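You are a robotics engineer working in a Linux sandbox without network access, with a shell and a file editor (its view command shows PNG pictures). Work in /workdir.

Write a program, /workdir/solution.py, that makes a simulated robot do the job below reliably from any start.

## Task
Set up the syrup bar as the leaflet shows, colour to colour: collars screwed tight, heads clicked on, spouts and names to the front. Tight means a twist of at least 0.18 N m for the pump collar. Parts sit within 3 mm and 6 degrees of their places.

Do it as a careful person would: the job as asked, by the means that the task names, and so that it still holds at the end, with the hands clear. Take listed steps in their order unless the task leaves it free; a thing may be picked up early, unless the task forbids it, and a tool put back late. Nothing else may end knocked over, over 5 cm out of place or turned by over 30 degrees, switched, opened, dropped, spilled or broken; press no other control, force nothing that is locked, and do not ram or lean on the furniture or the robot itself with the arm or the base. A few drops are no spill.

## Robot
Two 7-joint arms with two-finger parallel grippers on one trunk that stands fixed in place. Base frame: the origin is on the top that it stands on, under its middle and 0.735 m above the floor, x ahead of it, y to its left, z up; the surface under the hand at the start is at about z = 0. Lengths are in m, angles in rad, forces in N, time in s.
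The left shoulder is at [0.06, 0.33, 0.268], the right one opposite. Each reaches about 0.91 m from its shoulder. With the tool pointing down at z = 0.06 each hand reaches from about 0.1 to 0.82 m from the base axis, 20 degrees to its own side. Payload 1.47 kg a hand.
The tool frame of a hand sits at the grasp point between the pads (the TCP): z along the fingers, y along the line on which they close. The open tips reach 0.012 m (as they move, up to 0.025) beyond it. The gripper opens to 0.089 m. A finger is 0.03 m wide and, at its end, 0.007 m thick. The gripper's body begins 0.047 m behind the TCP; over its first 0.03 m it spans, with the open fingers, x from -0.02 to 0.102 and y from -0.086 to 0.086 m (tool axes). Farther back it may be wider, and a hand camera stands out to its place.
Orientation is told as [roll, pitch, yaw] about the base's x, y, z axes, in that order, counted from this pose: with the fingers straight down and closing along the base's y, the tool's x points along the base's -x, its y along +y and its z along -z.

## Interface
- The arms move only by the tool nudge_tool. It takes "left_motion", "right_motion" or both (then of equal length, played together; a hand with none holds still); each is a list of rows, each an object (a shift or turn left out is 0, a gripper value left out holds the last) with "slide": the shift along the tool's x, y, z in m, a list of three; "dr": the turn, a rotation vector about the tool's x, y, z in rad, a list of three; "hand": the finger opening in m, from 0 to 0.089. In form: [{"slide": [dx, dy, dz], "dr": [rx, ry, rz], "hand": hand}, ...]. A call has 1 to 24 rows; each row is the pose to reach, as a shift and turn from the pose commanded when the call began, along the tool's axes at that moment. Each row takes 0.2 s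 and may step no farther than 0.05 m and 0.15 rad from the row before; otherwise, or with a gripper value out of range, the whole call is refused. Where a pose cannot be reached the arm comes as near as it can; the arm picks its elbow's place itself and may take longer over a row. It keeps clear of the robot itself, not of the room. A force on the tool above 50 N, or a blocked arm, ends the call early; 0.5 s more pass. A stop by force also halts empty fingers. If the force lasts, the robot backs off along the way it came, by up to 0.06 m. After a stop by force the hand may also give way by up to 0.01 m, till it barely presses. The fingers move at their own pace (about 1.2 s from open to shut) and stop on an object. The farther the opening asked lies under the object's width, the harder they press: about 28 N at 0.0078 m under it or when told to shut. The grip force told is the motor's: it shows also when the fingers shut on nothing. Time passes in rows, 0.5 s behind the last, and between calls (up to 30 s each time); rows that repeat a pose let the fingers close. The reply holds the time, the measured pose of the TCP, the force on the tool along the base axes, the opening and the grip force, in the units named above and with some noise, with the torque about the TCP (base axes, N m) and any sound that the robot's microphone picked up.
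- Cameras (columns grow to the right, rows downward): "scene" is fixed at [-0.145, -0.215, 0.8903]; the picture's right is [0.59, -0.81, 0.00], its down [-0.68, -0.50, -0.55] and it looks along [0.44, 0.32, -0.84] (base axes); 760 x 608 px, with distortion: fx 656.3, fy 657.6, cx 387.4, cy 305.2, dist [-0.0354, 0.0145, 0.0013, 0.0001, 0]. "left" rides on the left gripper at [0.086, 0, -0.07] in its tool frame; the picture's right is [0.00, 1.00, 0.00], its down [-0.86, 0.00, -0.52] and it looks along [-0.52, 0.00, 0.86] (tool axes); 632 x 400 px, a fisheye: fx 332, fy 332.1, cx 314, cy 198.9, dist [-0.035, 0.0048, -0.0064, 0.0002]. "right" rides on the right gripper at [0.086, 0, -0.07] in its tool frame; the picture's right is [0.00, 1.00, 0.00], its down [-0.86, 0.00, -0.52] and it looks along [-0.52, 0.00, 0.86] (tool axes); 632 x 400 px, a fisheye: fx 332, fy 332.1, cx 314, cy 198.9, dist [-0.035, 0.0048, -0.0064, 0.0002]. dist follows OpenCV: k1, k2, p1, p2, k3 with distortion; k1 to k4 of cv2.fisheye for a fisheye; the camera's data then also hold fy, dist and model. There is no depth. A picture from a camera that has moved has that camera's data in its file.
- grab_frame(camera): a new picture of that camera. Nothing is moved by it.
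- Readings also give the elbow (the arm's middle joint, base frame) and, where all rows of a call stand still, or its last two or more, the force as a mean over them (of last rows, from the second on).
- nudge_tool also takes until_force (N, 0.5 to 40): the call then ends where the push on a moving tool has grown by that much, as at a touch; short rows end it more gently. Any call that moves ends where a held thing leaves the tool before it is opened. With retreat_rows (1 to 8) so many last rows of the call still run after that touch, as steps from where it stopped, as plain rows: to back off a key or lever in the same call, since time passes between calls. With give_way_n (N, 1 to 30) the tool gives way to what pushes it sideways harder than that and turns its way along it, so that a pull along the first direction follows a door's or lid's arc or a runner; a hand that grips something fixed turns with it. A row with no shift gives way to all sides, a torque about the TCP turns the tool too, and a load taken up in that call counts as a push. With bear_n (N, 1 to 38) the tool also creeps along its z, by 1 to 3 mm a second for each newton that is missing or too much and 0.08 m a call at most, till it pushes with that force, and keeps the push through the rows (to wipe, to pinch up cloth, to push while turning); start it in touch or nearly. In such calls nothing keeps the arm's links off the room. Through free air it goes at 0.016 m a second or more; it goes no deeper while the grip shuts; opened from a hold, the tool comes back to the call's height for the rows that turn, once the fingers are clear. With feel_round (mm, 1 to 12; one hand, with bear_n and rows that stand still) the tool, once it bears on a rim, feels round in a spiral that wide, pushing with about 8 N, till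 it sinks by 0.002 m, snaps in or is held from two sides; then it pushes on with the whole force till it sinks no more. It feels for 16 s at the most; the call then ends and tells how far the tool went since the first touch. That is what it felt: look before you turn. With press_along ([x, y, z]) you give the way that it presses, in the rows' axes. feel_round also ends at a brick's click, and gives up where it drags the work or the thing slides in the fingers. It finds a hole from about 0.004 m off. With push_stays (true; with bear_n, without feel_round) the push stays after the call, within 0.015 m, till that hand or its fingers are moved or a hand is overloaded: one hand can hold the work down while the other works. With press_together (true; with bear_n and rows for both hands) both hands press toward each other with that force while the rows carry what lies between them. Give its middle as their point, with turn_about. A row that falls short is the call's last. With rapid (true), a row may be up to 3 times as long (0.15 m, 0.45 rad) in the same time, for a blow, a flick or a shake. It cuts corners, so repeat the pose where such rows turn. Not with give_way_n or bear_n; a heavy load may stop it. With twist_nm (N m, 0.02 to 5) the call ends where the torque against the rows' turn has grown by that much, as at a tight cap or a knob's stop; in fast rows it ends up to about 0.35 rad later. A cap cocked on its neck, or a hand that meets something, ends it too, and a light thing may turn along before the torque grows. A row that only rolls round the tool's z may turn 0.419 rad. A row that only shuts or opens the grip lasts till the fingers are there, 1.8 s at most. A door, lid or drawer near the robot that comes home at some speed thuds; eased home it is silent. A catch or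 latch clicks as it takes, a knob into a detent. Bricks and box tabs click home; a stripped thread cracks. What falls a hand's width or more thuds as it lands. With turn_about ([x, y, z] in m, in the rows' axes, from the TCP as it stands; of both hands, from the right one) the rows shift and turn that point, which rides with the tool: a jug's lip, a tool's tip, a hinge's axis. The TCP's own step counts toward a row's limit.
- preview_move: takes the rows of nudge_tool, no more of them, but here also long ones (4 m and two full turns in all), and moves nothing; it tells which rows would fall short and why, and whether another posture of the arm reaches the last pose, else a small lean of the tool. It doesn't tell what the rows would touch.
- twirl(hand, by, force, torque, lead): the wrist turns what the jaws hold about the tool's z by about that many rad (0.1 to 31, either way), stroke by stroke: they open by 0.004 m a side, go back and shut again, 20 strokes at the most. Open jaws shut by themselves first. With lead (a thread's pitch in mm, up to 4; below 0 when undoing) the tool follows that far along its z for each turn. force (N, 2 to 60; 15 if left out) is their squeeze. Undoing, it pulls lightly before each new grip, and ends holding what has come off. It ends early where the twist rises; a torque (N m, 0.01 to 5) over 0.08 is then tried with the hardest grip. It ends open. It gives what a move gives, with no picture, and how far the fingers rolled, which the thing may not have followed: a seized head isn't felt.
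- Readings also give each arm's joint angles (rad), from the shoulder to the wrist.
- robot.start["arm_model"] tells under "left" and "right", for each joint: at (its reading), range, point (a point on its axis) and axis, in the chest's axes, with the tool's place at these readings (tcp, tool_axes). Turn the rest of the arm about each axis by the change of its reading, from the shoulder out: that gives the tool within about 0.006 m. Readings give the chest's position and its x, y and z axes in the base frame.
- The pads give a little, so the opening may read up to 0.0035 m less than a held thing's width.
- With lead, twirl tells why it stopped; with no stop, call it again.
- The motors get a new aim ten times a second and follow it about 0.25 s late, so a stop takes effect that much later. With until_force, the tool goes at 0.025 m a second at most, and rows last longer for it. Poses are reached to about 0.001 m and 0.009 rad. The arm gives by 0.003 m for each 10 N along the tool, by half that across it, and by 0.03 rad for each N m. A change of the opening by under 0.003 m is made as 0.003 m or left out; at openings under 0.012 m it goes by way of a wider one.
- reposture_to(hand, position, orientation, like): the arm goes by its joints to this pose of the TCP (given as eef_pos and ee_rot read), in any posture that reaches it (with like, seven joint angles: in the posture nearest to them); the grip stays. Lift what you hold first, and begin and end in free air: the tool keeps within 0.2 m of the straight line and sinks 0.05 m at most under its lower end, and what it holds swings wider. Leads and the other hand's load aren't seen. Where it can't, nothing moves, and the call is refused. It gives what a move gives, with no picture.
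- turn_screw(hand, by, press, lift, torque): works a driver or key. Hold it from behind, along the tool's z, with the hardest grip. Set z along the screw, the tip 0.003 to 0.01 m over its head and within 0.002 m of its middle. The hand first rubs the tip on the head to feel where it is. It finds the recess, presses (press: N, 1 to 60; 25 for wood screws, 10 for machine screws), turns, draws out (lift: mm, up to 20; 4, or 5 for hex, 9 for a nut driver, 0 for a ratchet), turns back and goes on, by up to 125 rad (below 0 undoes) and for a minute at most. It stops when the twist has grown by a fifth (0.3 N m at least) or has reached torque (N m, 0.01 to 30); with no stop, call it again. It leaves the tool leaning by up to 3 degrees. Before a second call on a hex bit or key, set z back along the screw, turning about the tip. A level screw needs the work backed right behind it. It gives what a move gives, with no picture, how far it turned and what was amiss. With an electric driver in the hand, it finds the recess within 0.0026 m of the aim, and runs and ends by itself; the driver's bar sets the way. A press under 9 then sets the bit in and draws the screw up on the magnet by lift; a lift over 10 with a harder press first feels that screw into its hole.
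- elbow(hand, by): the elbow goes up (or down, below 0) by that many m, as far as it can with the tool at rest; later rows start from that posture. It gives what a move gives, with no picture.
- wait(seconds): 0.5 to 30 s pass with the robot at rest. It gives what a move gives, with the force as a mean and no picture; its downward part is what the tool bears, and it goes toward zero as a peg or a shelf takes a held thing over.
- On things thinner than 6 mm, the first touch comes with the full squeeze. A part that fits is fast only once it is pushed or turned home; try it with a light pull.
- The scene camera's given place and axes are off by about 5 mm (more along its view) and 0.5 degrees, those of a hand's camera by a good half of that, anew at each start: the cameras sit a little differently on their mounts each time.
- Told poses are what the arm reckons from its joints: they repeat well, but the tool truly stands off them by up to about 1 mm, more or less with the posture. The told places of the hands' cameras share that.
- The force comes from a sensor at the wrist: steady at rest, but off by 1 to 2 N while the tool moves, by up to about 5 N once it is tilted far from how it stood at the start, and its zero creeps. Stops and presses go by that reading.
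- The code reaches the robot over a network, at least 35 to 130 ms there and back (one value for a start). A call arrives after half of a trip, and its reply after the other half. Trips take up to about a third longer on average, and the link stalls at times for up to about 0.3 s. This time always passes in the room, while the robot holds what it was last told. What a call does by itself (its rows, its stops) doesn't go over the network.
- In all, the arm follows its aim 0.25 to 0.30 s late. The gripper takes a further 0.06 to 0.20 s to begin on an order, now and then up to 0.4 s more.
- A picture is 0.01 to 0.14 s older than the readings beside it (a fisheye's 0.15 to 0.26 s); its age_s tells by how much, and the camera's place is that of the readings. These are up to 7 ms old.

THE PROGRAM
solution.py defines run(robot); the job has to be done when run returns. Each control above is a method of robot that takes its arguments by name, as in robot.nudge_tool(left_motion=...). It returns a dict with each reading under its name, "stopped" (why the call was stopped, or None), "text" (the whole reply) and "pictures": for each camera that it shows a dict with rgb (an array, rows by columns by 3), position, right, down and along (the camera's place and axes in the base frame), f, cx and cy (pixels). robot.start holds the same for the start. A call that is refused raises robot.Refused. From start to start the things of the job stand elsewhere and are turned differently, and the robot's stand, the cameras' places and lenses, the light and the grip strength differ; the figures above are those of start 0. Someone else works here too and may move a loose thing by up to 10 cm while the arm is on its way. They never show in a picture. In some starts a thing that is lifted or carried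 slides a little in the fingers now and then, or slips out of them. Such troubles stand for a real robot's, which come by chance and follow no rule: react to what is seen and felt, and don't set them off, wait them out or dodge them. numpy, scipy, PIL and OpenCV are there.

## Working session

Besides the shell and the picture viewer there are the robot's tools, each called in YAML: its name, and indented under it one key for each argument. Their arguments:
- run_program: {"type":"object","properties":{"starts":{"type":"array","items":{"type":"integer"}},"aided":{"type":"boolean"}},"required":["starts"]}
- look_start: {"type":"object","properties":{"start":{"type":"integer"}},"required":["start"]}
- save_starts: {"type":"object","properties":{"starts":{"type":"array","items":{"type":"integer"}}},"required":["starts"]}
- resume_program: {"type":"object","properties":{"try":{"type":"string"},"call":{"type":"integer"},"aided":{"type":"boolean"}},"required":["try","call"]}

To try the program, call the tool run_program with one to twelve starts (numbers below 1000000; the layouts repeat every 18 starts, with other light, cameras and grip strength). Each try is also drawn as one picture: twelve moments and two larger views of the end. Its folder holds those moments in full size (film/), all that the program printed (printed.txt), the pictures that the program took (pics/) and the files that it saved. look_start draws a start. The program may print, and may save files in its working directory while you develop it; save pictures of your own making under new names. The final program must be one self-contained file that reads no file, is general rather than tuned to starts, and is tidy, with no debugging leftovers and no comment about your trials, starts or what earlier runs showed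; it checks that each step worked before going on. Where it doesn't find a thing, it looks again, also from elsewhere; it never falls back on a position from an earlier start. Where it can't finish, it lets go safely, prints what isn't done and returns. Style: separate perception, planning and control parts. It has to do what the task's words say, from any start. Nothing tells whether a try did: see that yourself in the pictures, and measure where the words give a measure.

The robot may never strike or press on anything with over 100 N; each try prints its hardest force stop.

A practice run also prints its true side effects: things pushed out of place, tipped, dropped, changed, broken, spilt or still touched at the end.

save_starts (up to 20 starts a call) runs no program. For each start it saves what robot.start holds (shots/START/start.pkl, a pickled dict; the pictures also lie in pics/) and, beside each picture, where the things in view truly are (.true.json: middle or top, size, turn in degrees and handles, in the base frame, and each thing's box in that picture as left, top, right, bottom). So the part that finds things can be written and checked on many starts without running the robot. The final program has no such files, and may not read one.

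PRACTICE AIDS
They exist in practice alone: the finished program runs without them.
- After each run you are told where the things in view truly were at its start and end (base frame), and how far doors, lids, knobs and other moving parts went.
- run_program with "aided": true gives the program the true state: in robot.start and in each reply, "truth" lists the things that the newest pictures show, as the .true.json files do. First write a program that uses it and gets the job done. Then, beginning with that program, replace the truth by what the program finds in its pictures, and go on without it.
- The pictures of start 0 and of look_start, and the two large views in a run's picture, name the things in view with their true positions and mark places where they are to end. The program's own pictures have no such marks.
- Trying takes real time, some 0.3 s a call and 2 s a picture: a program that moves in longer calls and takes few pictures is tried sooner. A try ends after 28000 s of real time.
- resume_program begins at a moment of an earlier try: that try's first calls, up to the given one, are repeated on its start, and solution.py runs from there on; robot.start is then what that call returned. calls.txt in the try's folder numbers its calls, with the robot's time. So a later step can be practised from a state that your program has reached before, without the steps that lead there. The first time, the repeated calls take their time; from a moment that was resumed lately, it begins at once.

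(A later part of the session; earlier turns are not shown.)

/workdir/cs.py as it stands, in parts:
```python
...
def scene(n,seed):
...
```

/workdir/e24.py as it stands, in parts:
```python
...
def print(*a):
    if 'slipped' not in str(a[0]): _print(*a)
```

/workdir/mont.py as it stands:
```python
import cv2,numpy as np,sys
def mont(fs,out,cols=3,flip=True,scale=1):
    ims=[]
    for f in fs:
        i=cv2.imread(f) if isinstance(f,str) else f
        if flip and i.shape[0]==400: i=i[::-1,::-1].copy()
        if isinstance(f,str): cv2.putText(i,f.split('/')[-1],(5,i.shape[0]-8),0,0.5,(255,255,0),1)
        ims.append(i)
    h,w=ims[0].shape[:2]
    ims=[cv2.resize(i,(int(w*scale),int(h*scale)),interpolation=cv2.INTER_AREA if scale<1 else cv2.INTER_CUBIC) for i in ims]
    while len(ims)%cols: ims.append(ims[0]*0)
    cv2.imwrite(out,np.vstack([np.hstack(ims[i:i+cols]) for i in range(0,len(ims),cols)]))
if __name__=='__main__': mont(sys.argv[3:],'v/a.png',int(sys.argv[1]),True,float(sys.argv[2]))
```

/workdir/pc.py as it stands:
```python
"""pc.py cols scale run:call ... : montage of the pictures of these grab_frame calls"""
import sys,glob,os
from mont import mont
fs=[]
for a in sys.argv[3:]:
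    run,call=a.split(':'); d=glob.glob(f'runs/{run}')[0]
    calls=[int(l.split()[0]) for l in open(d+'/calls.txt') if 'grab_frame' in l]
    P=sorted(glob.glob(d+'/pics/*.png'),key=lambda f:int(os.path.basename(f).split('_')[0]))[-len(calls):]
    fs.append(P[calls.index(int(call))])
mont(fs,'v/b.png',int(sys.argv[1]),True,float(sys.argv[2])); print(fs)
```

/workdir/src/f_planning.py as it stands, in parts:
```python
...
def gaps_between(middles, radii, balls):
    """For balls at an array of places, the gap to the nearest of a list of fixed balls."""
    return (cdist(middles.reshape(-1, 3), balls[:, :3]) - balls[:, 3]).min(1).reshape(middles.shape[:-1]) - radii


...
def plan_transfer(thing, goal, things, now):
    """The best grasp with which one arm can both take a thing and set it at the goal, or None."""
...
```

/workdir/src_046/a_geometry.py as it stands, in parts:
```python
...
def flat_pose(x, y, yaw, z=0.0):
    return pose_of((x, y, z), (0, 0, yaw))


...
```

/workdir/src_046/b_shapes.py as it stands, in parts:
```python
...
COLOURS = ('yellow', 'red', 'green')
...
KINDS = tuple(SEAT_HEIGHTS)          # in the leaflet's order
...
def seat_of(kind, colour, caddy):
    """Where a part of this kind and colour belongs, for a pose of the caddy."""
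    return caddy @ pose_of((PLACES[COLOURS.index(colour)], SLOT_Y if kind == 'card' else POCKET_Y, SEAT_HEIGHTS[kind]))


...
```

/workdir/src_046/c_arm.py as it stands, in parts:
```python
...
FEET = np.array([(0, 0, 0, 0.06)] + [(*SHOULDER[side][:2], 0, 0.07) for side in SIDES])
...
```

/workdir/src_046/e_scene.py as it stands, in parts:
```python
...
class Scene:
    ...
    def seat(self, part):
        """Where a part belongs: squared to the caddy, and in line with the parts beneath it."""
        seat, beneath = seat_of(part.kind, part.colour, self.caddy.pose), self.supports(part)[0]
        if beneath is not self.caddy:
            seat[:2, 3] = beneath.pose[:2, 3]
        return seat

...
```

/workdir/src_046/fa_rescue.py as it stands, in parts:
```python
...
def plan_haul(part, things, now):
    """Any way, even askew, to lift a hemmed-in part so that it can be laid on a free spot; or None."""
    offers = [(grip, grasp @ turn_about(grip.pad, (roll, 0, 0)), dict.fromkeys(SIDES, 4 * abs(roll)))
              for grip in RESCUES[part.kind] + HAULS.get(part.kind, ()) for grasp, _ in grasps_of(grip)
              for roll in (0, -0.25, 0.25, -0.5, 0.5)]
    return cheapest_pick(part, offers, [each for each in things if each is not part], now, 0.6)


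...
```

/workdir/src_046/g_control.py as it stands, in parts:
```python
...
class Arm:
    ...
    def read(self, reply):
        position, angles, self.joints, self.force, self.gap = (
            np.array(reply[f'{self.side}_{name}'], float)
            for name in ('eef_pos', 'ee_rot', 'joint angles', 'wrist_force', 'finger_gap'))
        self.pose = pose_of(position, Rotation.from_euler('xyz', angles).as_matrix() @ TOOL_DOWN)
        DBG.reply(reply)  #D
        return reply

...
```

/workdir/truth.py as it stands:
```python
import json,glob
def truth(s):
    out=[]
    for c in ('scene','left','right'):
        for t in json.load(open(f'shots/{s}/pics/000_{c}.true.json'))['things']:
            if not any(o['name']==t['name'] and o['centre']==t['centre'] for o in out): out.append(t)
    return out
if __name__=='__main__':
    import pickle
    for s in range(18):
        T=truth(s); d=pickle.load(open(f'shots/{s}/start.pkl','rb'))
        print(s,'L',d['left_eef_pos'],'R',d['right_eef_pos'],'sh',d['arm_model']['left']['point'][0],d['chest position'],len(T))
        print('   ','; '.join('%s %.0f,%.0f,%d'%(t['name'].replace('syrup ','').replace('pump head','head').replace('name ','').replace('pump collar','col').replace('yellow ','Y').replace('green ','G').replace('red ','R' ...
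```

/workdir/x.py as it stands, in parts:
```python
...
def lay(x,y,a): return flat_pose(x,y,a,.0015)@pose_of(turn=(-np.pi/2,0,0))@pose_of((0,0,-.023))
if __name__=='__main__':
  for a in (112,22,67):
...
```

run_program:
  starts: [258,259,260,261,262,263,264,265,266,267,268,269]

```text
start 258: the program ran to its end; ended at 1089 s after 539 calls; force stops 0; side effects: none; picture: runs/046_start258/film.png
truly, at the start (base frame, m): syrup caddy middle [0.386, 0.177, 0.02], turned -86.0 degrees; yellow syrup bottle middle [0.214, 0.212, 0.061], turned -67.0 degrees; yellow syrup pump middle [0.469, 0.396, 0.088], turned -99.0 degrees; yellow name card middle [0.44, -0.103, 0.028], turned -97.0 degrees; red syrup bottle middle [0.37, 0.649, 0.061], turned 130.0 degrees; red syrup pump middle [0.489, 0.519, 0.088], turned -99.0 degrees; red name card middle [0.43, -0.182, 0.028], turned -97.0 degrees; green syrup bottle middle [0.23, 0.094, 0.061], turned 8.0 degrees; green syrup pump middle [0.479, 0.457, 0.088], turned -99.0 degrees; green name card middle [0.45, -0.023, 0.028], turned -97.0 degrees; pump collar middle [0.214, 0.019, 0.009], turned -99.0 degrees; yellow pump head middle [0.256, -0.125, 0.012], turned -86.0 degrees; pump collar middle [0.216, -0.062, 0.009], turned -76.0 degrees; red pump head middle [0.354, -0.007, 0.012], turned -86.0 degrees; pump collar middle [0.271, -0.181, 0.009], turned 88.0 degrees; green pump head middle [0.299, -0.07, 0.012], turned -80.0 degrees
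truly, at the end (base frame, m): syrup caddy middle [0.386, 0.177, 0.02], turned -86.0 degrees; yellow syrup bottle middle [0.398, 0.258, 0.075], turned 95.0 degrees; yellow syrup pump middle [0.398, 0.258, 0.104], turned -125.0 degrees; yellow name card middle [0.342, 0.254, 0.047], turned -85.0 degrees; red syrup bottle middle [0.404, 0.178, 0.075], turned 96.0 degrees; red syrup pump middle [0.404, 0.178, 0.104], turned -155.0 degrees; red name card middle [0.348, 0.174, 0.047], turned -85.0 degrees; green syrup bottle middle [0.411, 0.098, 0.075], turned 6.0 degrees; green syrup pump middle [0.411, 0.098, 0.104], turned -125.0 degrees; green name card middle [0.355, 0.094, 0.047], turned -86.0 degrees; pump collar middle [0.398, 0.258, 0.132], turned -72.0 degrees; yellow pump head middle [0.382, 0.257, 0.179], turned -86.0 degrees; pump collar middle [0.404, 0.178, 0.132], turned -51.0 degrees; red pump head middle [0.388, 0.177, 0.18], turned -87.0 degrees; pump collar middle [0.411, 0.098, 0.132], turned 116.0 degrees; green pump head middle [0.395, 0.097, 0.18], turned -86.0 degrees
The syrup bar is set up.

start 259: the program ran to its end; ended at 1859 s after 954 calls; force stops 0; side effects: none; picture: runs/046_start259/film.png
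truly, at the start (base frame, m): syrup caddy middle [0.232, 0.178, 0.02], turned -172.0 degrees; yellow syrup pump middle [0.403, 0.315, 0.088], turned -94.0 degrees; yellow name card middle [0.395, -0.065, 0.028], turned -91.0 degrees; red syrup bottle middle [0.277, 0.338, 0.061], turned -45.0 degrees; red syrup pump middle [0.412, 0.439, 0.088], turned -94.0 degrees; red name card middle [0.394, -0.145, 0.028], turned -91.0 degrees; green syrup bottle middle [0.349, 0.609, 0.061], turned -79.0 degrees; green syrup pump middle [0.408, 0.377, 0.088], turned -94.0 degrees; green name card middle [0.396, 0.015, 0.028], turned -91.0 degrees; pump collar middle [0.213, 0.052, 0.009], turned -113.0 degrees; yellow pump head middle [0.178, -0.181, 0.012], turned -89.0 degrees; pump collar middle [0.205, -0.044, 0.009], turned -80.0 degrees; red pump head middle [0.307, 0.013, 0.012], turned -107.0 degrees; pump collar middle [0.132, -0.044, 0.009], turned -79.0 degrees; green pump head middle [0.317, -0.125, 0.012], turned -108.0 degrees; leaflet middle [0.555, 0.162, 0.133], turned -91.0 degrees
truly, at the end (base frame, m): syrup caddy middle [0.276, 0.174, 0.02], turned 146.0 degrees; yellow syrup bottle middle [0.333, 0.114, 0.075], turned -33.0 degrees; yellow syrup pump middle [0.333, 0.114, 0.104], turned -124.0 degrees; yellow name card middle [0.364, 0.161, 0.047], turned 146.0 degrees; red syrup bottle middle [0.266, 0.159, 0.075], turned -122.0 degrees; red syrup pump middle [0.266, 0.158, 0.104], turned -155.0 degrees; red name card middle [0.297, 0.204, 0.047], turned 146.0 degrees; green syrup bottle middle [0.2, 0.203, 0.075], turned 147.0 degrees; green syrup pump middle [0.199, 0.203, 0.104], turned -94.0 degrees; green name card middle [0.231, 0.25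, 0.047], turned 146.0 degrees; pump collar middle [0.2, 0.203, 0.132], turned -153.0 degrees; yellow pump head middle [0.342, 0.127, 0.18], turned 145.0 degrees; pump collar middle [0.266, 0.159, 0.132], turned -60.0 degrees; red pump head middle [0.275, 0.172, 0.18], turned 147.0 degrees; pump collar middle [0.333, 0.114, 0.132], turned -14.0 degrees; green pump head middle [0.208, 0.216, 0.18], turned 146.0 degrees
Trouble: the left hand did not get through: stopped in row 7 (left hand): the held thing left the tool; the commanded pose is now the measured one
Trouble: the left hand did not get through: stopped in row 7 (left hand): the held thing left the tool; the commanded pose is now the measured one
Trouble: the green head was hemmed in
The syrup bar is set up.

start 260: the program ran to its end; ended at 1184 s after 595 calls; force stops 1, the hardest at 50 N; side effects: none; picture: runs/046_start260/film.png
truly, at the start (base frame, m): syrup caddy middle [0.259, 0.145, 0.02], turned 9.0 degrees; yellow syrup bottle middle [0.143, 0.459, 0.061], turned 160.0 degrees; yellow syrup pump middle [0.345, 0.434, 0.088], turned -83.0 degrees; yellow name card middle [0.395, -0.041, 0.028], turned -79.0 degrees; red syrup bottle middle [0.225, 0.263, 0.061], turned 141.0 degrees; red syrup pump middle [0.33, 0.557, 0.088], turned -83.0 degrees; red name card middle [0.41, -0.12, 0.028], turned -79.0 degrees; green syrup bottle middle [0.548, 0.451, 0.061], turned 142.0 degrees; green syrup pump middle [0.338, 0.495, 0.088], turned -83.0 degrees; green name card middle [0.38, 0.037, 0.028], turned -79.0 degrees; pump collar middle [0.162, 0.024, 0.009], turned -63.0 degrees; yellow pump head middle [0.284, -0.142, 0.012], turned -119.0 degrees; pump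 collar middle [0.116, -0.062, 0.009], turned -56.0 degrees; red pump head middle [0.31, -0.01, 0.012], turned -65.0 degrees; pump collar middle [0.192, -0.097, 0.009], turned 91.0 degrees; green pump head middle [0.305, -0.07, 0.012], turned -98.0 degrees
truly, at the end (base frame, m): syrup caddy middle [0.259, 0.145, 0.02], turned 9.0 degrees; yellow syrup bottle middle [0.178, 0.152, 0.075], turned 10.0 degrees; yellow syrup pump middle [0.178, 0.151, 0.104], turned 139.0 degrees; yellow name card middle [0.186, 0.095, 0.047], turned 9.0 degrees; red syrup bottle middle [0.257, 0.163, 0.075], turned 100.0 degrees; red syrup pump middle [0.257, 0.163, 0.104], turned -160.0 degrees; red name card middle [0.265, 0.107, 0.047], turned 9.0 degrees; green syrup bottle middle [0.335, 0.175, 0.075], turned 100.0 degrees; green syrup pump middle [0.335, 0.175, 0.104], turned -132.0 degrees; green name card middle [0.344, 0.119, 0.047], turned 9.0 degrees; pump collar middle [0.257, 0.163, 0.132], turned -96.0 degrees; yellow pump head middle [0.18, 0.136, 0.18], turned 10.0 degrees; pump collar middle [0.178, 0.152, 0.132], turned -56.0 degrees; red pump head middle [0.259, 0.147, 0.18], turned 9.0 degrees; pump collar middle [0.335, 0.175, 0.132], turned 147.0 degrees; green pump head middle [0.337, 0.159, 0.18], turned 8.0 degrees
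Trouble: not where it was: yellow head
The syrup bar is set up.

start 261: the program ran to its end; ended at 1118 s after 558 calls; force stops 0; side effects: none; picture: runs/046_start261/film.png
truly, at the start (base frame, m): syrup caddy middle [0.167, 0.083, 0.02], turned 105.0 degrees; yellow syrup bottle middle [0.397, 0.005, 0.061], turned -120.0 degrees; yellow syrup pump middle [0.451, 0.224, 0.088], turned -89.0 degrees; yellow name card middle [0.443, -0.165, 0.028], turned -93.0 degrees; red syrup bottle middle [0.348, 0.092, 0.061], turned 30.0 degrees; red syrup pump middle [0.448, 0.348, 0.088], turned -89.0 degrees; red name card middle [0.439, -0.245, 0.028], turned -93.0 degrees; green syrup bottle middle [0.296, 0.557, 0.061], turned -105.0 degrees; green syrup pump middle [0.449, 0.286, 0.088], turned -89.0 degrees; green name card middle [0.447, -0.085, 0.028], turned -93.0 degrees; pump collar middle [0.304, -0.018, 0.009], turned -103.0 degrees; yellow pump head middle [0.285, -0.232, 0.012], turned -102.0 degrees; pump collar middle [0.182, -0.16, 0.009], turned -97.0 degrees; red pump head middle [0.225, -0.088, 0.012], turned -88.0 degrees; pump collar middle [0.193, -0.261, 0.009], turned 167.0 degrees; green pump head middle [0.31, -0.082, 0.012], turned -99.0 degrees
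truly, at the end (base frame, m): syrup caddy middle [0.167, 0.083, 0.02], turned 105.0 degrees; yellow syrup bottle middle [0.171, 0.001, 0.075], turned -163.0 degrees; yellow syrup pump middle [0.171, 0.002, 0.104], turned -132.0 degrees; yellow name card middle [0.226, 0.016, 0.047], turned 105.0 degrees; red syrup bottle middle [0.15, 0.078, 0.075], turned 16.0 degrees; red syrup pump middle [0.15, 0.077, 0.104], turned -164.0 degrees; red name card middle [0.204, 0.092, 0.047], turned 105.0 degrees; green syrup bottle middle [0.13, 0.155, 0.075], turned -164.0 degrees; green syrup pump middle [0.129, 0.154, 0.104], turned -79.0 degrees; green name card middle [0.184, 0.17, 0.047], turned 105.0 degrees; pump collar middle [0.13, 0.155, 0.132], turned -89.0 degrees; yellow pump head middle [0.186, 0.006, 0.18], turned 105.0 degrees; pump collar middle [0.171, 0.001, 0.132], turned -119.0 degrees; red pump head middle [0.165, 0.081, 0.18], turned 105.0 degrees; pump collar middle [0.15, 0.078, 0.132], turned 107.0 degrees; green pump head middle [0.145, 0.159, 0.181], turned 105.0 degrees
The syrup bar is set up.

start 262: the program ran to its end; ended at 1159 s after 594 calls; force stops 0; side effects: none; picture: runs/046_start262/film.png
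truly, at the start (base frame, m): syrup caddy middle [0.328, 0.317, 0.02], turned 180.0 degrees; yellow syrup bottle middle [0.162, 0.457, 0.061], turned -175.0 degrees; yellow syrup pump middle [0.349, 0.431, 0.088], turned -99.0 degrees; yellow name card middle [0.467, -0.092, 0.028], turned -89.0 degrees; red syrup bottle middle [0.172, 0.629, 0.061], turned -72.0 degrees; red syrup pump middle [0.368, 0.553, 0.088], turned -99.0 degrees; red name card middle [0.469, -0.172, 0.028], turned -89.0 degrees; green syrup bottle middle [0.434, 0.134, 0.061], turned 50.0 degrees; green syrup pump middle [0.359, 0.492, 0.088], turned -99.0 degrees; green name card middle [0.466, -0.012, 0.028], turned -89.0 degrees; pump collar middle [0.162, 0.162, 0.009], turned -55.0 degrees; yellow pump head middle [0.272, -0.061, 0.012], turned 12.0 degrees; pump collar middle [0.236, 0.054, 0.009], turned -92.0 degrees; red pump head middle [0.348, 0.081, 0.012], turned -79.0 degrees; pump collar middle [0.181, -0.048, 0.009], turned -70.0 degrees; green pump head middle [0.346, 0.016, 0.012], turned -77.0 degrees
truly, at the end (base frame, m): syrup caddy middle [0.328, 0.317, 0.02], turned 180.0 degrees; yellow syrup bottle middle [0.408, 0.299, 0.075], turned 90.0 degrees; yellow syrup pump middle [0.409, 0.298, 0.104], turned -128.0 degrees; yellow name card middle [0.409, 0.354, 0.047], turned 180.0 degrees; red syrup bottle middle [0.329, 0.299, 0.075], turned 180.0 degrees; red syrup pump middle [0.329, 0.299, 0.104], turned -130.0 degrees; red name card middle [0.328, 0.356, 0.047], turned 180.0 degrees; green syrup bottle middle [0.248, 0.3, 0.075], turned 0.0 degrees; green syrup pump middle [0.248, 0.299, 0.104], turned -99.0 degrees; green name card middle [0.248, 0.356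, 0.047], turned -180.0 degrees; pump collar middle [0.329, 0.299, 0.132], turned -4.0 degrees; yellow pump head middle [0.409, 0.314, 0.18], turned 180.0 degrees; pump collar middle [0.408, 0.299, 0.132], turned -49.0 degrees; red pump head middle [0.328, 0.315, 0.18], turned -179.0 degrees; pump collar middle [0.248, 0.3, 0.132], turned -15.0 degrees; green pump head middle [0.248, 0.315, 0.18], turned -179.0 degrees
The syrup bar is set up.

start 263: the program ran to its end; ended at 1383 s after 733 calls; force stops 0; side effects: none; picture: runs/046_start263/film.png
truly, at the start (base frame, m): syrup caddy middle [0.294, 0.169, 0.02], turned 172.0 degrees; yellow syrup bottle middle [0.205, 0.355, 0.061], turned 58.0 degrees; yellow syrup pump middle [0.375, 0.333, 0.088], turned -83.0 degrees; yellow name card middle [0.437, -0.081, 0.028], turned -77.0 degrees; red syrup bottle middle [0.462, 0.459, 0.061], turned 98.0 degrees; red syrup pump middle [0.361, 0.456, 0.088], turned -83.0 degrees; red name card middle [0.454, -0.159, 0.028], turned -77.0 degrees; green syrup bottle middle [0.149, 0.543, 0.061], turned -122.0 degrees; green syrup pump middle [0.368, 0.394, 0.088], turned -83.0 degrees; green name card middle [0.419, -0.003, 0.028], turned -77.0 degrees; pump collar middle [0.256, 0.031, 0.009], turned 63.0 degrees; yellow pump head middle [0.337, -0.213, 0.012], turned -54.0 degrees; pump collar middle [0.14, -0.056, 0.009], turned -124.0 degrees; red pump head middle [0.27, -0.051, 0.012], turned -133.0 degrees; pump collar middle [0.229, -0.199, 0.009], turned -80.0 degrees; green pump head middle [0.354, -0.083, 0.012], turned -113.0 degrees
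truly, at the end (base frame, m): syrup caddy middle [0.295, 0.168, 0.02], turned 150.0 degrees; yellow syrup bottle middle [0.356, 0.113, 0.075], turned 62.0 degrees; yellow syrup pump middle [0.356, 0.114, 0.104], turned -112.0 degrees; yellow name card middle [0.384, 0.162, 0.047], turned 150.0 degrees; red syrup bottle middle [0.286, 0.152, 0.075], turned 61.0 degrees; red syrup pump middle [0.287, 0.152, 0.104], turned -142.0 degrees; red name card middle [0.314, 0.2, 0.047], turned 150.0 degrees; green syrup bottle middle [0.217, 0.192, 0.075], turned 151.0 degrees; green syrup pump middle [0.217, 0.192, 0.104], turned -83.0 degrees; green name card middle [0.244, 0.24, 0.047], turned 150.0 degrees; pump collar middle [0.286, 0.152, 0.132], turned 88.0 degrees; yellow pump head middle [0.364, 0.127, 0.18], turned 151.0 degrees; pump collar middle [0.356, 0.113, 0.132], turned -104.0 degrees; red pump head middle [0.295, 0.166, 0.18], turned 150.0 degrees; pump collar middle [0.217, 0.192, 0.132], turned -147.0 degrees; green pump head middle [0.225, 0.206, 0.18], turned 151.0 degrees
Trouble: the yellow head does not sit well
Trouble: the yellow card seems to have slipped in the fingers
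Trouble: the left hand did not get through: stopped in row 7 (left hand): the held thing left the tool; the commanded pose is now the measured one
The syrup bar is set up.

start 264: the program ran to its end; ended at 1172 s after 582 calls; force stops 0; side effects: none; picture: runs/046_start264/film.png
truly, at the start (base frame, m): syrup caddy middle [0.322, 0.123, 0.02], turned -79.0 degrees; yellow syrup bottle middle [0.138, 0.088, 0.061], turned -113.0 degrees; yellow syrup pump middle [0.341, 0.36, 0.088], turned -101.0 degrees; yellow name card middle [0.389, -0.143, 0.028], turned -93.0 degrees; red syrup bottle middle [0.111, 0.198, 0.061], turned -52.0 degrees; red syrup pump middle [0.364, 0.482, 0.088], turned -101.0 degrees; red name card middle [0.385, -0.223, 0.028], turned -93.0 degrees; green syrup bottle middle [0.227, 0.312, 0.061], turned 49.0 degrees; green syrup pump middle [0.352, 0.421, 0.088], turned -101.0 degrees; green name card middle [0.394, -0.064, 0.028], turned -93.0 degrees; pump collar middle [0.192, -0.032, 0.009], turned -109.0 degrees; yellow pump head middle [0.184, -0.118, 0.012], turned -90.0 degrees; pump collar middle [0.084, -0.064, 0.009], turned -84.0 degrees; red pump head middle [0.265, -0.079, 0.012], turned -42.0 degrees; pump collar middle [0.073, -0.131, 0.009], turned -52.0 degrees; green pump head middle [0.261, -0.177, 0.012], turned -111.0 degrees
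truly, at the end (base frame, m): syrup caddy middle [0.322, 0.123, 0.02], turned -79.0 degrees; yellow syrup bottle middle [0.325, 0.204, 0.075], turned -79.0 degrees; yellow syrup pump middle [0.326, 0.204, 0.104], turned -124.0 degrees; yellow name card middle [0.269, 0.195, 0.047], turned -79.0 degrees; red syrup bottle middle [0.34, 0.126, 0.075], turned 101.0 degrees; red syrup pump middle [0.34, 0.125, 0.104], turned -178.0 degrees; red name card middle [0.284, 0.117, 0.047], turned -78.0 degrees; green syrup bottle middle [0.355, 0.047, 0.075], turned 101.0 degrees; green syrup pump middle [0.355, 0.047, 0.104], turned -153.0 degrees; green name card middle [0.299, 0.037, 0.047], turned -80.0 degrees; pump collar middle [0.325, 0.204, 0.132], turned -77.0 degrees; yellow pump head middle [0.31, 0.201, 0.18], turned -80.0 degrees; pump collar middle [0.34, 0.126, 0.132], turned -82.0 degrees; red pump head middle [0.324, 0.122, 0.18], turned -80.0 degrees; pump collar middle [0.355, 0.047, 0.132], turned -51.0 degrees; green pump head middle [0.339, 0.044, 0.181], turned -81.0 degrees
Trouble: the green bottle seems to have slipped in the fingers
The syrup bar is set up.

start 265: the program ran to its end; ended at 1123 s after 567 calls; force stops 0; side effects: none; picture: runs/046_start265/film.png
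truly, at the start (base frame, m): syrup caddy middle [0.32, 0.038, 0.02], turned 9.0 degrees; yellow syrup bottle middle [0.173, 0.236, 0.061], turned 159.0 degrees; yellow syrup pump middle [0.401, 0.267, 0.088], turned -110.0 degrees; yellow name card middle [0.419, -0.199, 0.028], turned -91.0 degrees; red syrup bottle middle [0.558, 0.338, 0.061], turned 87.0 degrees; red syrup pump middle [0.443, 0.384, 0.088], turned -110.0 degrees; red name card middle [0.417, -0.279, 0.028], turned -91.0 degrees; green syrup bottle middle [0.37, 0.178, 0.061], turned 133.0 degrees; green syrup pump middle [0.422, 0.325, 0.088], turned -110.0 degrees; green name card middle [0.421, -0.119, 0.028], turned -91.0 degrees; pump collar middle [0.123, 0.013, 0.009], turned -95.0 degrees; yellow pump head middle [0.348, -0.262, 0.012], turned -106.0 degrees; pump collar middle [0.183, -0.165, 0.009], turned -128.0 degrees; red pump head middle [0.352, -0.099, 0.012], turned -94.0 degrees; pump collar middle [0.201, -0.293, 0.009], turned -131.0 degrees; green pump head middle [0.239, -0.096, 0.012], turned -65.0 degrees
truly, at the end (base frame, m): syrup caddy middle [0.32, 0.038, 0.02], turned 9.0 degrees; yellow syrup bottle middle [0.239, 0.044, 0.075], turned -171.0 degrees; yellow syrup pump middle [0.239, 0.044, 0.104], turned -161.0 degrees; yellow name card middle [0.246, -0.011, 0.047], turned 9.0 degrees; red syrup bottle middle [0.317, 0.057, 0.075], turned 99.0 degrees; red syrup pump middle [0.317, 0.056, 0.104], turned -164.0 degrees; red name card middle [0.326, 0.0, 0.047], turned 9.0 degrees; green syrup bottle middle [0.397, 0.068, 0.075], turned 100.0 degrees; green syrup pump middle [0.396, 0.068, 0.104], turned -131.0 degrees; green name card middle [0.405,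 0.012, 0.047], turned 9.0 degrees; pump collar middle [0.239, 0.044, 0.132], turned -122.0 degrees; yellow pump head middle [0.242, 0.028, 0.18], turned 9.0 degrees; pump collar middle [0.397, 0.068, 0.132], turned -98.0 degrees; red pump head middle [0.319, 0.041, 0.18], turned 9.0 degrees; pump collar middle [0.317, 0.057, 0.132], turned -166.0 degrees; green pump head middle [0.399, 0.052, 0.18], turned 8.0 degrees
The syrup bar is set up.

start 266: the program ran to its end; ended at 1270 s after 676 calls; force stops 0; side effects: none; picture: runs/046_start266/film.png
truly, at the start (base frame, m): syrup caddy middle [0.313, 0.18, 0.02], turned 126.0 degrees; yellow syrup bottle middle [0.223, 0.363, 0.061], turned -1.0 degrees; yellow syrup pump middle [0.368, 0.392, 0.088], turned -85.0 degrees; yellow name card middle [0.421, -0.127, 0.028], turned -87.0 degrees; red syrup bottle middle [0.119, 0.173, 0.061], turned -153.0 degrees; red syrup pump middle [0.357, 0.515, 0.088], turned -85.0 degrees; red name card middle [0.425, -0.207, 0.028], turned -87.0 degrees; green syrup bottle middle [0.271, 0.586, 0.061], turned 128.0 degrees; green syrup pump middle [0.362, 0.454, 0.088], turned -85.0 degrees; green name card middle [0.418, -0.047, 0.028], turned -87.0 degrees; pump collar middle [0.118, 0.09, 0.009], turned -101.0 degrees; yellow pump head middle [0.348, -0.164, 0.012], turned 127.0 degrees; pump collar middle [0.203, -0.091, 0.009], turned -75.0 degrees; red pump head middle [0.181, -0.012, 0.012], turned -170.0 degrees; pump collar middle [0.271, -0.208, 0.009], turned -118.0 degrees; green pump head middle [0.276, -0.059, 0.012], turned -67.0 degrees
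truly, at the end (base frame, m): syrup caddy middle [0.276, 0.16, 0.02], turned 127.0 degrees; yellow syrup bottle middle [0.309, 0.085, 0.075], turned -143.0 degrees; yellow syrup pump middle [0.31, 0.085, 0.104], turned -129.0 degrees; yellow name card middle [0.354, 0.118, 0.047], turned 127.0 degrees; red syrup bottle middle [0.262, 0.149, 0.075], turned -142.0 degrees; red syrup pump middle [0.262, 0.148, 0.104], turned -166.0 degrees; red name card middle [0.306, 0.182, 0.047], turned 126.0 degrees; green syrup bottle middle [0.214, 0.213, 0.075], turned 37.0 degrees; green syrup pump middle [0.214, 0.213, 0.104], turned -129.0 degrees; green name card middle [0.259, 0.247, 0.047], turned 126.0 degrees; pump collar middle [0.309, 0.085, 0.132], turned 42.0 degrees; yellow pump head middle [0.322, 0.094, 0.18], turned 127.0 degrees; pump collar middle [0.262, 0.149, 0.132], turned -75.0 degrees; red pump head middle [0.275, 0.158, 0.18], turned 127.0 degrees; pump collar middle [0.214, 0.213, 0.132], turned 31.0 degrees; green pump head middle [0.226, 0.223, 0.18], turned 126.0 degrees
Trouble: not where it was: yellow collar
Trouble: the green collar seems to have slipped in the fingers
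Trouble: the yellow head seems to have slipped in the fingers
Trouble: the green card seems to have slipped in the fingers
The syrup bar is set up.

start 267: the program ran to its end; ended at 1144 s after 570 calls; force stops 0; side effects: none; picture: runs/046_start267/film.png
truly, at the start (base frame, m): syrup caddy middle [0.319, 0.216, 0.02], turned -18.0 degrees; yellow syrup bottle middle [0.263, 0.367, 0.061], turned -1.0 degrees; yellow syrup pump middle [0.353, 0.416, 0.088], turned -90.0 degrees; yellow name card middle [0.448, -0.033, 0.028], turned -78.0 degrees; red syrup bottle middle [0.2, 0.541, 0.061], turned -102.0 degrees; red syrup pump middle [0.352, 0.54, 0.088], turned -90.0 degrees; red name card middle [0.464, -0.111, 0.028], turned -78.0 degrees; green syrup bottle middle [0.412, 0.627, 0.061], turned 28.0 degrees; green syrup pump middle [0.352, 0.478, 0.088], turned -90.0 degrees; green name card middle [0.432, 0.045, 0.028], turned -78.0 degrees; pump collar middle [0.224, 0.026, 0.009], turned -77.0 degrees; yellow pump head middle [0.263, -0.049, 0.012], turned -67.0 degrees; pump collar middle [0.116, 0.032, 0.009], turned -86.0 degrees; red pump head middle [0.324, 0.068, 0.012], turned -94.0 degrees; pump collar middle [0.16, -0.11, 0.009], turned -59.0 degrees; green pump head middle [0.356, -0.055, 0.012], turned -109.0 degrees
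truly, at the end (base frame, m): syrup caddy middle [0.319, 0.216, 0.02], turned -18.0 degrees; yellow syrup bottle middle [0.249, 0.258, 0.075], turned -18.0 degrees; yellow syrup pump middle [0.249, 0.258, 0.104], turned 165.0 degrees; yellow name card middle [0.232, 0.204, 0.047], turned -18.0 degrees; red syrup bottle middle [0.325, 0.233, 0.075], turned 163.0 degrees; red syrup pump middle [0.325, 0.232, 0.104], turned -135.0 degrees; red name card middle [0.308, 0.179, 0.047], turned -18.0 degrees; green syrup bottle middle [0.401, 0.208, 0.075], turned -16.0 degrees; green syrup pump middle [0.401, 0.208, 0.104], turned -133.0 degrees; green name card middle [0.383, 0.154, 0.047], turned -18.0 degrees; pump collar middle [0.401, 0.208, 0.132], turned -47.0 degrees; yellow pump head middle [0.244, 0.243, 0.18], turned -18.0 degrees; pump collar middle [0.325, 0.233, 0.132], turned -140.0 degrees; red pump head middle [0.32, 0.217, 0.18], turned -18.0 degrees; pump collar middle [0.249, 0.258, 0.132], turned 60.0 degrees; green pump head middle [0.396, 0.193, 0.18], turned -18.0 degrees
Trouble: the yellow pump seems to have slipped in the fingers
The syrup bar is set up.

start 268: the program ran to its end; ended at 819 s after 390 calls; force stops 0; side effects: none; picture: runs/046_start268/film.png
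truly, at the start (base frame, m): syrup caddy middle [0.347, 0.163, 0.02], turned -88.0 degrees; yellow syrup bottle middle [0.318, 0.468, 0.061], turned -37.0 degrees; yellow syrup pump middle [0.429, 0.349, 0.088], turned -120.0 degrees; yellow name card middle [0.428, -0.124, 0.028], turned -103.0 degrees; red syrup bottle middle [0.233, 0.477, 0.061], turned -43.0 degrees; red syrup pump middle [0.491, 0.456, 0.088], turned -120.0 degrees; red name card middle [0.41, -0.202, 0.028], turned -103.0 degrees; green syrup bottle middle [0.205, 0.201, 0.061], turned -159.0 degrees; green syrup pump middle [0.46, 0.402, 0.088], turned -120.0 degrees; green name card middle [0.445, -0.046, 0.028], turned -103.0 degrees; pump collar middle [0.163, 0.014, 0.009], turned -69.0 degrees; yellow pump head middle [0.293, -0.159, 0.012], turned -75.0 degrees; pump collar middle [0.17, -0.052, 0.009], turned -10.0 degrees; red pump head middle [0.331, -0.031, 0.012], turned -115.0 degrees; pump collar middle [0.214, -0.192, 0.009], turned -121.0 degrees; green pump head middle [0.235, -0.073, 0.012], turned -119.0 degrees
truly, at the end (base frame, m): syrup caddy middle [0.347, 0.163, 0.02], turned -88.0 degrees; yellow syrup bottle middle [0.363, 0.244, 0.075], turned -88.0 degrees; yellow syrup pump middle [0.363, 0.244, 0.104], turned -150.0 degrees; yellow name card middle [0.428, -0.124, 0.028], turned -103.0 degrees; red syrup bottle middle [0.365, 0.163, 0.075], turned -179.0 degrees; red syrup pump middle [0.365, 0.163, 0.104], turned -152.0 degrees; red name card middle [0.41, -0.202, 0.028], turned -103.0 degrees; green syrup bottle middle [0.367, 0.083, 0.075], turned -177.0 degrees; green syrup pump middle [0.367, 0.083, 0.104], turned -146.0 degrees; green name card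 middle [0.445, -0.046, 0.028], turned -103.0 degrees; pump collar middle [0.365, 0.163, 0.132], turned -110.0 degrees; yellow pump head middle [0.293, -0.159, 0.012], turned -75.0 degrees; pump collar middle [0.085, -0.019, 0.009], turned -10.0 degrees; red pump head middle [0.331, -0.031, 0.012], turned -115.0 degrees; pump collar middle [0.367, 0.083, 0.132], turned -98.0 degrees; green pump head middle [0.235, -0.073, 0.012], turned -119.0 degrees
Trouble: not where it was: yellow collar
Trouble: out of sight or reach: yellow collar
Trouble: out of sight or reach: yellow collar
Trouble: out of sight or reach: yellow collar
Trouble: out of sight or reach: yellow collar
Trouble: out of sight or reach: yellow collar
Trouble: out of sight or reach: yellow collar
Trouble: out of sight or reach: yellow collar
Trouble: out of sight or reach: yellow collar
Trouble: out of sight or reach: yellow collar
Trouble: out of sight or reach: yellow collar
Trouble: out of sight or reach: yellow collar
Trouble: out of sight or reach: yellow collar
Giving up: the next part could not be fitted
Not done: yellow collar, yellow head, red head, green head, yellow card, red card, green card

start 269: the program ran to its end; ended at 1222 s after 606 calls; force stops 1, the hardest at 50 N; side effects: none; picture: runs/046_start269/film.png
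truly, at the start (base frame, m): syrup caddy middle [0.313, 0.19, 0.02], turned 173.0 degrees; yellow syrup bottle middle [0.156, 0.506, 0.061], turned 29.0 degrees; yellow syrup pump middle [0.386, 0.464, 0.088], turned -86.0 degrees; yellow name card middle [0.435, -0.099, 0.028], turned -85.0 degrees; red syrup bottle middle [0.564, 0.444, 0.061], turned -3.0 degrees; red syrup pump middle [0.377, 0.588, 0.088], turned -86.0 degrees; red name card middle [0.443, -0.179, 0.028], turned -85.0 degrees; green syrup bottle middle [0.397, 0.316, 0.061], turned 96.0 degrees; green syrup pump middle [0.382, 0.526, 0.088], turned -86.0 degrees; green name card middle [0.428, -0.02, 0.028], turned -85.0 degrees; pump collar middle [0.222, 0.046, 0.009], turned 155.0 degrees; yellow pump head middle [0.277, -0.029, 0.012], turned -111.0 degrees; pump collar middle [0.133, 0.025, 0.009], turned 173.0 degrees; red pump head middle [0.414, 0.061, 0.012], turned -107.0 degrees; pump collar middle [0.183, -0.074, 0.009], turned -73.0 degrees; green pump head middle [0.3, 0.036, 0.012], turned -103.0 degrees
truly, at the end (base frame, m): syrup caddy middle [0.313, 0.188, 0.02], turned 162.0 degrees; yellow syrup bottle middle [0.385, 0.146, 0.075], turned -17.0 degrees; yellow syrup pump middle [0.384, 0.146, 0.104], turned -131.0 degrees; yellow name card middle [0.402, 0.2, 0.047], turned 162.0 degrees; red syrup bottle middle [0.308, 0.171, 0.075], turned -107.0 degrees; red syrup pump middle [0.308, 0.17, 0.104], turned -131.0 degrees; red name card middle [0.326, 0.225, 0.047], turned 162.0 degrees; green syrup bottle middle [0.232, 0.195, 0.075], turned 73.0 degrees; green syrup pump middle [0.233, 0.195, 0.104], turned 162.0 degrees; green name card middle [0.249, 0.248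, 0.047], turned 162.0 degrees; pump collar middle [0.385, 0.146, 0.132], turned -169.0 degrees; yellow pump head middle [0.39, 0.162, 0.18], turned 161.0 degrees; pump collar middle [0.232, 0.195, 0.132], turned 112.0 degrees; red pump head middle [0.313, 0.186, 0.18], turned 163.0 degrees; pump collar middle [0.308, 0.171, 0.132], turned -38.0 degrees; green pump head middle [0.237, 0.21, 0.18], turned 163.0 degrees
Trouble: the green bottle seems to have slipped in the fingers
Trouble: the green card seems to have slipped in the fingers
The syrup bar is set up.
```

```bash
cd /workdir && tail -75 runs/046_start268/calls.txt | awk '{printf "%s %s %s; ", $1,$2,substr($4,1,4)}'; echo; cat src/c_arm.py | sed -n 1,140p
```

```text
316 704.7 wait; 317 707.4 repo; 318 708.4 wait; 319 708.5 grab; 320 711.2 repo; 321 712.3 wait; 322 712.5 grab; 323 715.9 wait; 324 717.0 wait; 325 719.6 repo; 326 720.7 wait; 327 720.8 grab; 328 723.5 repo; 329 724.6 wait; 330 724.7 grab; 331 728.3 wait; 332 729.4 wait; 333 732.0 repo; 334 733.1 wait; 335 733.2 grab; 336 736.0 repo; 337 737.1 wait; 338 737.2 grab; 339 740.8 wait; 340 741.9 wait; 341 744.7 repo; 342 745.8 wait; 343 745.9 grab; 344 748.6 repo; 345 749.7 wait; 346 749.8 grab; 347 753.4 wait; 348 754.5 wait; 349 757.1 repo; 350 758.3 wait; 351 758.4 grab; 352 761.0 repo; 353 762.1 wait; 354 762.2 grab; 355 765.8 wait; 356 766.9 wait; 357 769.5 repo; 358 770.6 wait; 359 770.7 grab; 360 773.4 repo; 361 774.5 wait; 362 774.6 grab; 363 778.2 wait; 364 779.3 wait; 365 781.9 repo; 366 783.0 wait; 367 783.1 grab; 368 785.8 repo; 369 786.9 wait; 370 787.0 grab; 371 790.6 wait; 372 791.7 wait; 373 794.3 repo; 374 795.4 wait; 375 795.5 grab; 376 798.2 repo; 377 799.3 wait; 378 799.4 grab; 379 803.1 wait; 380 804.2 wait; 381 806.8 repo; 382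 807.9 wait; 383 808.0 grab; 384 810.7 repo; 385 811.8 wait; 386 811.9 grab; 387 815.5 wait; 388 816.6 wait; 389 817.7 wait; 390 818.8 wait; 


# ======================================================================================
# The robot's body: kinematics, and balls that cover it
# ======================================================================================

SIDES = ('left', 'right')
MIRROR = {'left': -1, 'right': 1}
SHOULDER = {'left': np.array([0.06, 0.33, 0.268]), 'right': np.array([0.06, -0.33, 0.268])}
LINK_STEPS = np.array([[0, 0, 0], [0, 0, 0], [0, 0, 0.293], [0.0525, 0, 0], [-0.0775, 0, 0.3425],
                       [0, 0, 0], [-0.076, 0, 0.097], [0, 0, 0.1498]])
JOINT_RANGE = np.array([[-3.054, -2.02, -3.054, -0.05, -3.054, -1.658, -3.054],
                        [3.054, 2.06, 3.054, 3.159, 3.054, 3.107, 3.054]])
JOINT_SPARE = np.array([[0.2, 0.05, 0.2, 0.65, 0.2, 0.1, 0.2], [0.2, 0.05, 0.2, 0.03, 0.2, 0.1, 0.2]])
TOOL = 8
WIDE_OPEN = 0.089
CAMERA_AXIS = np.array([-0.52, 0, 0.86])     # in the tool's frame

# link, x, y, z, radius
LINK_BALLS = np.array([
    (0, 0, 0, -.245, .06), (0, 0, 0, -.19, .055), (0, 0, 0, -.14, .052),
    (1, 0, 0, -.09, .05), (1, 0, 0, -.04, .05), (1, 0, 0, 0, .052), (1, 0, .035, 0, .052),
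    (2, 0, .08, 0, .056), (2, 0, .08, .06, .048), (2, 0, .06, .115, .052), (2, 0, 0, .125, .052),
    (2, 0, 0, .17, .05),
    (3, 0, 0, -.07, .05), (3, .005, 0, -.02, .05), (3, .0525, .005, 0, .05), (3, .0525, -.04, 0, .048),
    (4, 0, -.085, 0, .052), (4, -.03, -.085, .045, .045), (4, -.06, -.075, .085, .048),
    (4, -.0775, 0, .1, .05), (4, -.0775, -.03, .09, .05), (4, -.0775, 0, .16, .048),
    (5, 0, 0, -.14, .046), (5, 0, -.04, -.11, .03), (5, 0, -.075, -.075, .028), (5, 0, -.075, 0, .04),
    (5, 0, -.075, -.04, .03),
    (6, 0, -.025, 0, .042), (6, 0, .015, 0, .046), (6, -.076, 0, -.015, .046), (6, -.076, 0, .035, .044),
    (6, -.076, 0, .075, .042),
    (8, 0, 0, -.066, .023), (8, 0, 0, -.098, .031), (8, 0, .048, -.165, .012), (8, .055, 0, -.108, .012),
    *[(8, x, sign * y, z, radius) for sign in (-1, 1)
      for x, y, z, radius in ((0, .03, -.066, .023), (0, .022, -.098, .031), (0, .008, -.135, .04),
                              (-.043, .01, -.091, .016), (-.043, .01, -.108, .016), (.091, .006, -.083, .021))]])
MAST_BALLS = np.array([(0, 0, .025, .052), (.04, 0, .075, .035), (-.05, 0, .075, .035), (-.125, .01, .8, .075)]
                      + [(-.16 * t, 0, .09 + .63 * t, .028) for t in np.linspace(0, 1, 16)])
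FEET = np.array([(0, 0, 0, 0.06)] + [(*SHOULDER[side][:2], 0, 0.07) for side in SIDES])


def joint_turn(axis, angles):
    """Rotation matrices about y (axis 1) or z (axis 2)."""
    a, b = (2, 0) if axis == 1 else (0, 1)
    turn = np.zeros(np.shape(angles) + (3, 3))
    turn[..., axis, axis] = 1
    turn[..., a, a] = turn[..., b, b] = np.cos(angles)
    turn[..., b, a] = np.sin(angles)
    turn[..., a, b] = -turn[..., b, a]
    return turn


def link_frames(side, joints):
    """Origins and axes of the base, the seven links and the tool, for any array of postures."""
    joints = np.asarray(joints, float)
    origins = [np.broadcast_to(SHOULDER[side], joints.shape[:-1] + (3,))]
    axes = [np.broadcast_to(np.eye(3), joints.shape[:-1] + (3, 3))]
    for i in range(7):
        origins.append(origins[-1] + axes[-1] @ LINK_STEPS[i])
        axes.append(axes[-1] @ (joint_turn(1, joints[..., i]) if i % 2
                                else joint_turn(2, MIRROR[side] * joints[..., i])))
    origins.append(origins[-1] + axes[-1] @ LINK_STEPS[7])
    axes.append(axes[-1] * [-1, -1, 1])
    return np.stack(origins, -2), np.stack(axes, -3)


def tool_at(side, joints):
    origins, axes = link_frames(side, joints)
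    return pose_of(origins[TOOL], axes[TOOL])


def postures_for(side, tools):
    """Joint angles for tool poses, with the elbow up and in the arm's plane, and which of them are valid."""
    tools = np.asarray(tools)
    wrist = tools[:, :3, 3] - (LINK_STEPS[6, 2] + LINK_STEPS[7, 2]) * tools[:, :3, 2] - SHOULDER[side]
    heading, out, high = np.arctan2(wrist[:, 1], wrist[:, 0]), length(wrist[:, :2]) + LINK_STEPS[6, 0], wrist[:, 2]
    upper, fore = LINK_STEPS[2] + LINK_STEPS[3], LINK_STEPS[4]
    span = np.hypot(out, high)

    def lean(link, other, sign):
        cosine = (link @ link + span ** 2 - other @ other) / (2 * length(link) * span)
        return np.arctan2(out, high) + sign * np.arccos(np.clip(cosine, -1, 0.999)) - np.arctan2(link[0], link[2])

    shoulder, elbow, zero = lean(upper, fore, -1), lean(fore, upper, 1), 0 * span
    roll = heading - np.arctan2(tools[:, 0, 1], -tools[:, 1, 1])
    joints = np.column_stack([MIRROR[side] * heading, shoulder, zero, elbow - shoulder, zero, np.pi - elbow,
                              MIRROR[side] * roll])
    for _ in range(12):
        origins, axes = link_frames(side, joints)
        miss = np.hstack([tools[:, :3, 3] - origins[:, TOOL],
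                          turn_of(tools[:, :3, :3] @ axes[:, TOOL].transpose(0, 2, 1))])
        hinges = np.stack([axes[:, i + 1, :, 1] if i % 2 else MIRROR[side] * axes[:, i + 1, :, 2] * (i != 2)
                           for i in range(7)], 1)
        effect = np.dstack([np.cross(hinges, origins[:, TOOL:] - origins[:, 1:TOOL]), hinges])
        damped = effect.transpose(0, 2, 1) @ effect + 1e-5 * np.eye(6)
        step = (effect @ np.linalg.solve(damped, miss[..., None]))[..., 0]
        joints += step / np.maximum(1, np.abs(step).max(1, keepdims=True) / 0.4)
    joints[:, 6] = wrap(joints[:, 6])
    return joints, in_range(joints) & (length(miss) < 1e-3)


def in_range(joints):
    return np.all((joints > JOINT_RANGE[0] + JOINT_SPARE[0]) & (joints < JOINT_RANGE[1] - JOINT_SPARE[1]), axis=1)


def fingertip(gap):
    """How far the fingers reach beyond the tool's origin."""
    return np.interp(gap, [0, 0.037, 0.052, 0.07, WIDE_OPEN], [0.025, 0.0245, 0.0225, 0.0185, 0.012])


def finger_solids(gap):
    """The fingers and their knuckles in the tool's frame."""
    tip = fingertip(gap)
    return [block('finger', width, thick, tip - back, tip - front, (0, sign * (gap / 2 + inset + thick / 2)))
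            for sign in (-1, 1)
            for width, inset, thick, back, front in ((0.03, 0, 0.008, 0.045, 0), (0.02, 0.002, 0.013, 0.06, 0.022),
                                                     (0.024, 0.002, 0.032, 0.09, 0.052))]


def arm_balls(side, joints, extra=()):
    """Middles and radii of the balls that cover an arm, and of extra ones that ride on its tool."""
    balls = np.vstack([LINK_BALLS, *[(TOOL, *ball) for ball in extra]])
    balls[balls[:, 0] < TOOL, 2] *= MIRROR[side]
    origins, axes = link_frames(side, joints)
    links = balls[:, 0].astype(int)
    return origins[..., links, :] + (axes[..., links, :, :] @ balls[:, 1:4, None])[..., 0], balls[:, 4]


def body_solids(postures, gaps, camera):
    """The robot as solids with their poses, as far as it can hide things from a camera."""
    placed = [(disc(None, 2 * r, -r, r), pose_of(at)) for *at, r in MAST_BALLS]
    for side in SIDES:
        middles, radii = arm_balls(side, postures[side])
        placed += [(disc(None, 2 * r, -r, r), pose_of(at)) for at, r, link in zip(middles, radii, LINK_BALLS[:, 0])
                   if side != camera or link < 6]
        placed += [(solid, tool_at(side, postures[side])) for solid in finger_solids(gaps[side])]
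    return placed
```

```bash
cd /workdir && python3 pc.py 3 0.8 $(grep grab_frame runs/046_start268/calls.txt | tail -6 | awk '{printf "046_start268:%s ",$1}')
```

```text
['runs/046_start268/pics/410_right.png', 'runs/046_start268/pics/413_right.png', 'runs/046_start268/pics/418_right.png', 'runs/046_start268/pics/421_right.png', 'runs/046_start268/pics/426_right.png', 'runs/046_start268/pics/430_right.png']
```

View /workdir/v/b.png

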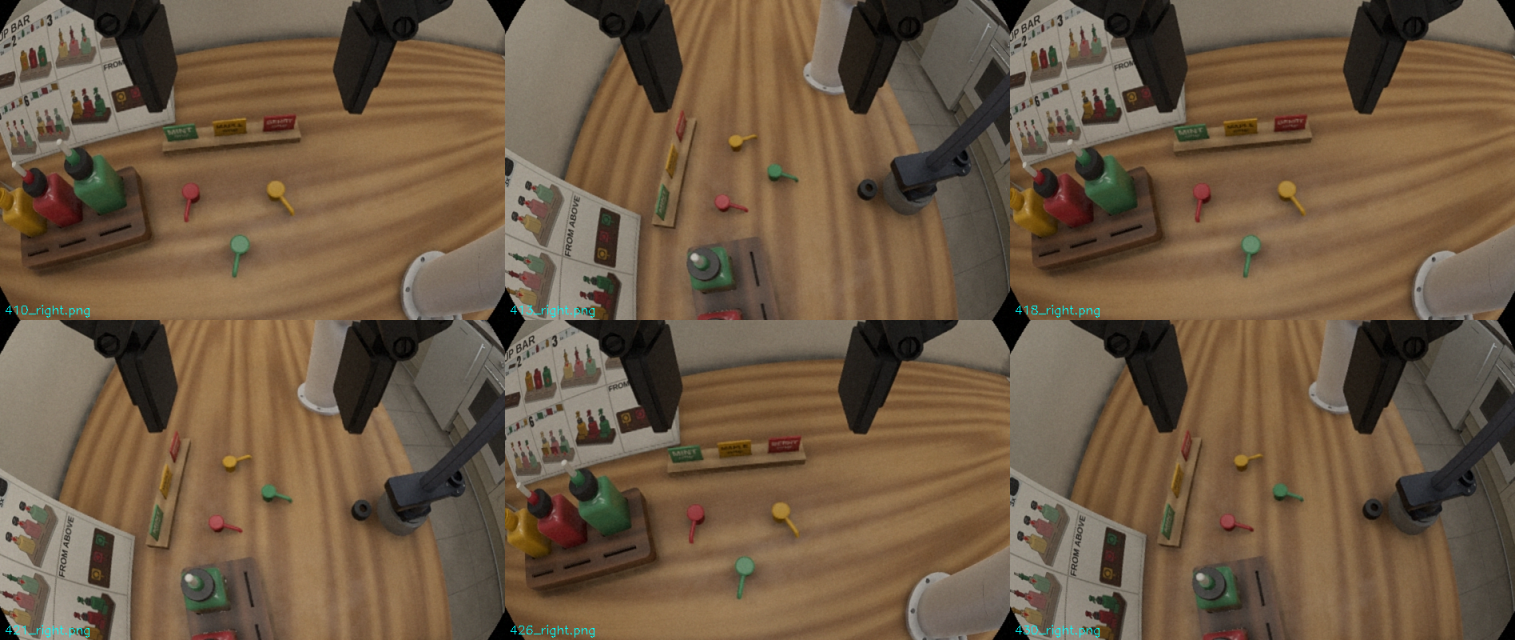

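```bash
cd /workdir && cat > x6.py <<'E'
import sys; A=sys.argv[1:]; sys.argv=['cs.py','0','0']
exec(open('cs.py').read())
def state(n,kind):
    S=scene(n,0)
    for k in KINDS[:KINDS.index(kind)+1]:
        for c in COLOURS: S.parts[k][c].pose=seat_of(k,c,S.caddy.pose)
    return S
def how(S,p):
    if plan_transfer(p,S.seat(p),S.things,now): return 't'
    if plan_haul(p,S.things,now): return 'h'
    return '.'
if __name__=='__main__':
  kind=A[0]; S=state(16,kind); p=S.parts[kind]['yellow']
  for k in KINDS[KINDS.index(kind)+1:]:
    for c in COLOURS: S.parts[k][c].pose=None
  for y in np.arange(float(A[1]),float(A[2]),float(A[3])):
    row=''
    for x in np.arange(.03,.21,.015):
        p.pose=flat_pose(x,y,float(A[4])); row+='#' if gaps_between(np.array([[x,y,0]]),0,FEET)[0]<.02 else how(S,p)
    print(kind,f'{y:5.2f}',row,flush=True)
E
export OMP_NUM_THREADS=1 OPENBLAS_NUM_THREADS=1; time (python3 x6.py collar 0 .55 .03 0 > /tmp/a.txt & python3 x6.py head 0 .55 .03 -1.5 > /tmp/b.txt; wait); paste /tmp/a.txt /tmp/b.txt
```

```text
collar  0.00 ####.ttttttt	head  0.00 ####.ttttttt
collar  0.03 ###.tttttttt	head  0.03 ###..ttttttt
collar  0.06 ##tttttttttt	head  0.06 ##..tttttttt
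collar  0.09 tttttttttttt	head  0.09 .ttttttttttt
collar  0.12 tttttttttttt	head  0.12 tttttttttttt
collar  0.15 tttttttttttt	head  0.15 tttttttttttt
collar  0.18 tttttttttttt	head  0.18 tttttttttttt
collar  0.21 tttttttttttt	head  0.21 tttttttttttt
collar  0.24 t...tttttttt	head  0.24 ......tttttt
collar  0.27 #######ttttt	head  0.27 #######htttt
collar  0.30 ########tttt	head  0.30 ########tttt
collar  0.33 #########ttt	head  0.33 #########ttt
collar  0.36 ########.ttt	head  0.36 ########httt
collar  0.39 #######ttttt	head  0.39 #######htttt
collar  0.42 ..#..ttttttt	head  0.42 ..#..hhttttt
collar  0.45 tttttttttttt	head  0.45 hhhhhttttttt
collar  0.48 tttttttttttt	head  0.48 httttttttttt
collar  0.51 tttttttttttt	head  0.51 tttttttttttt
collar  0.54 tttttttttttt	head  0.54 tttttttttttt
real	1m26.719s
user	2m27.803s
sys	0m4.382s
```

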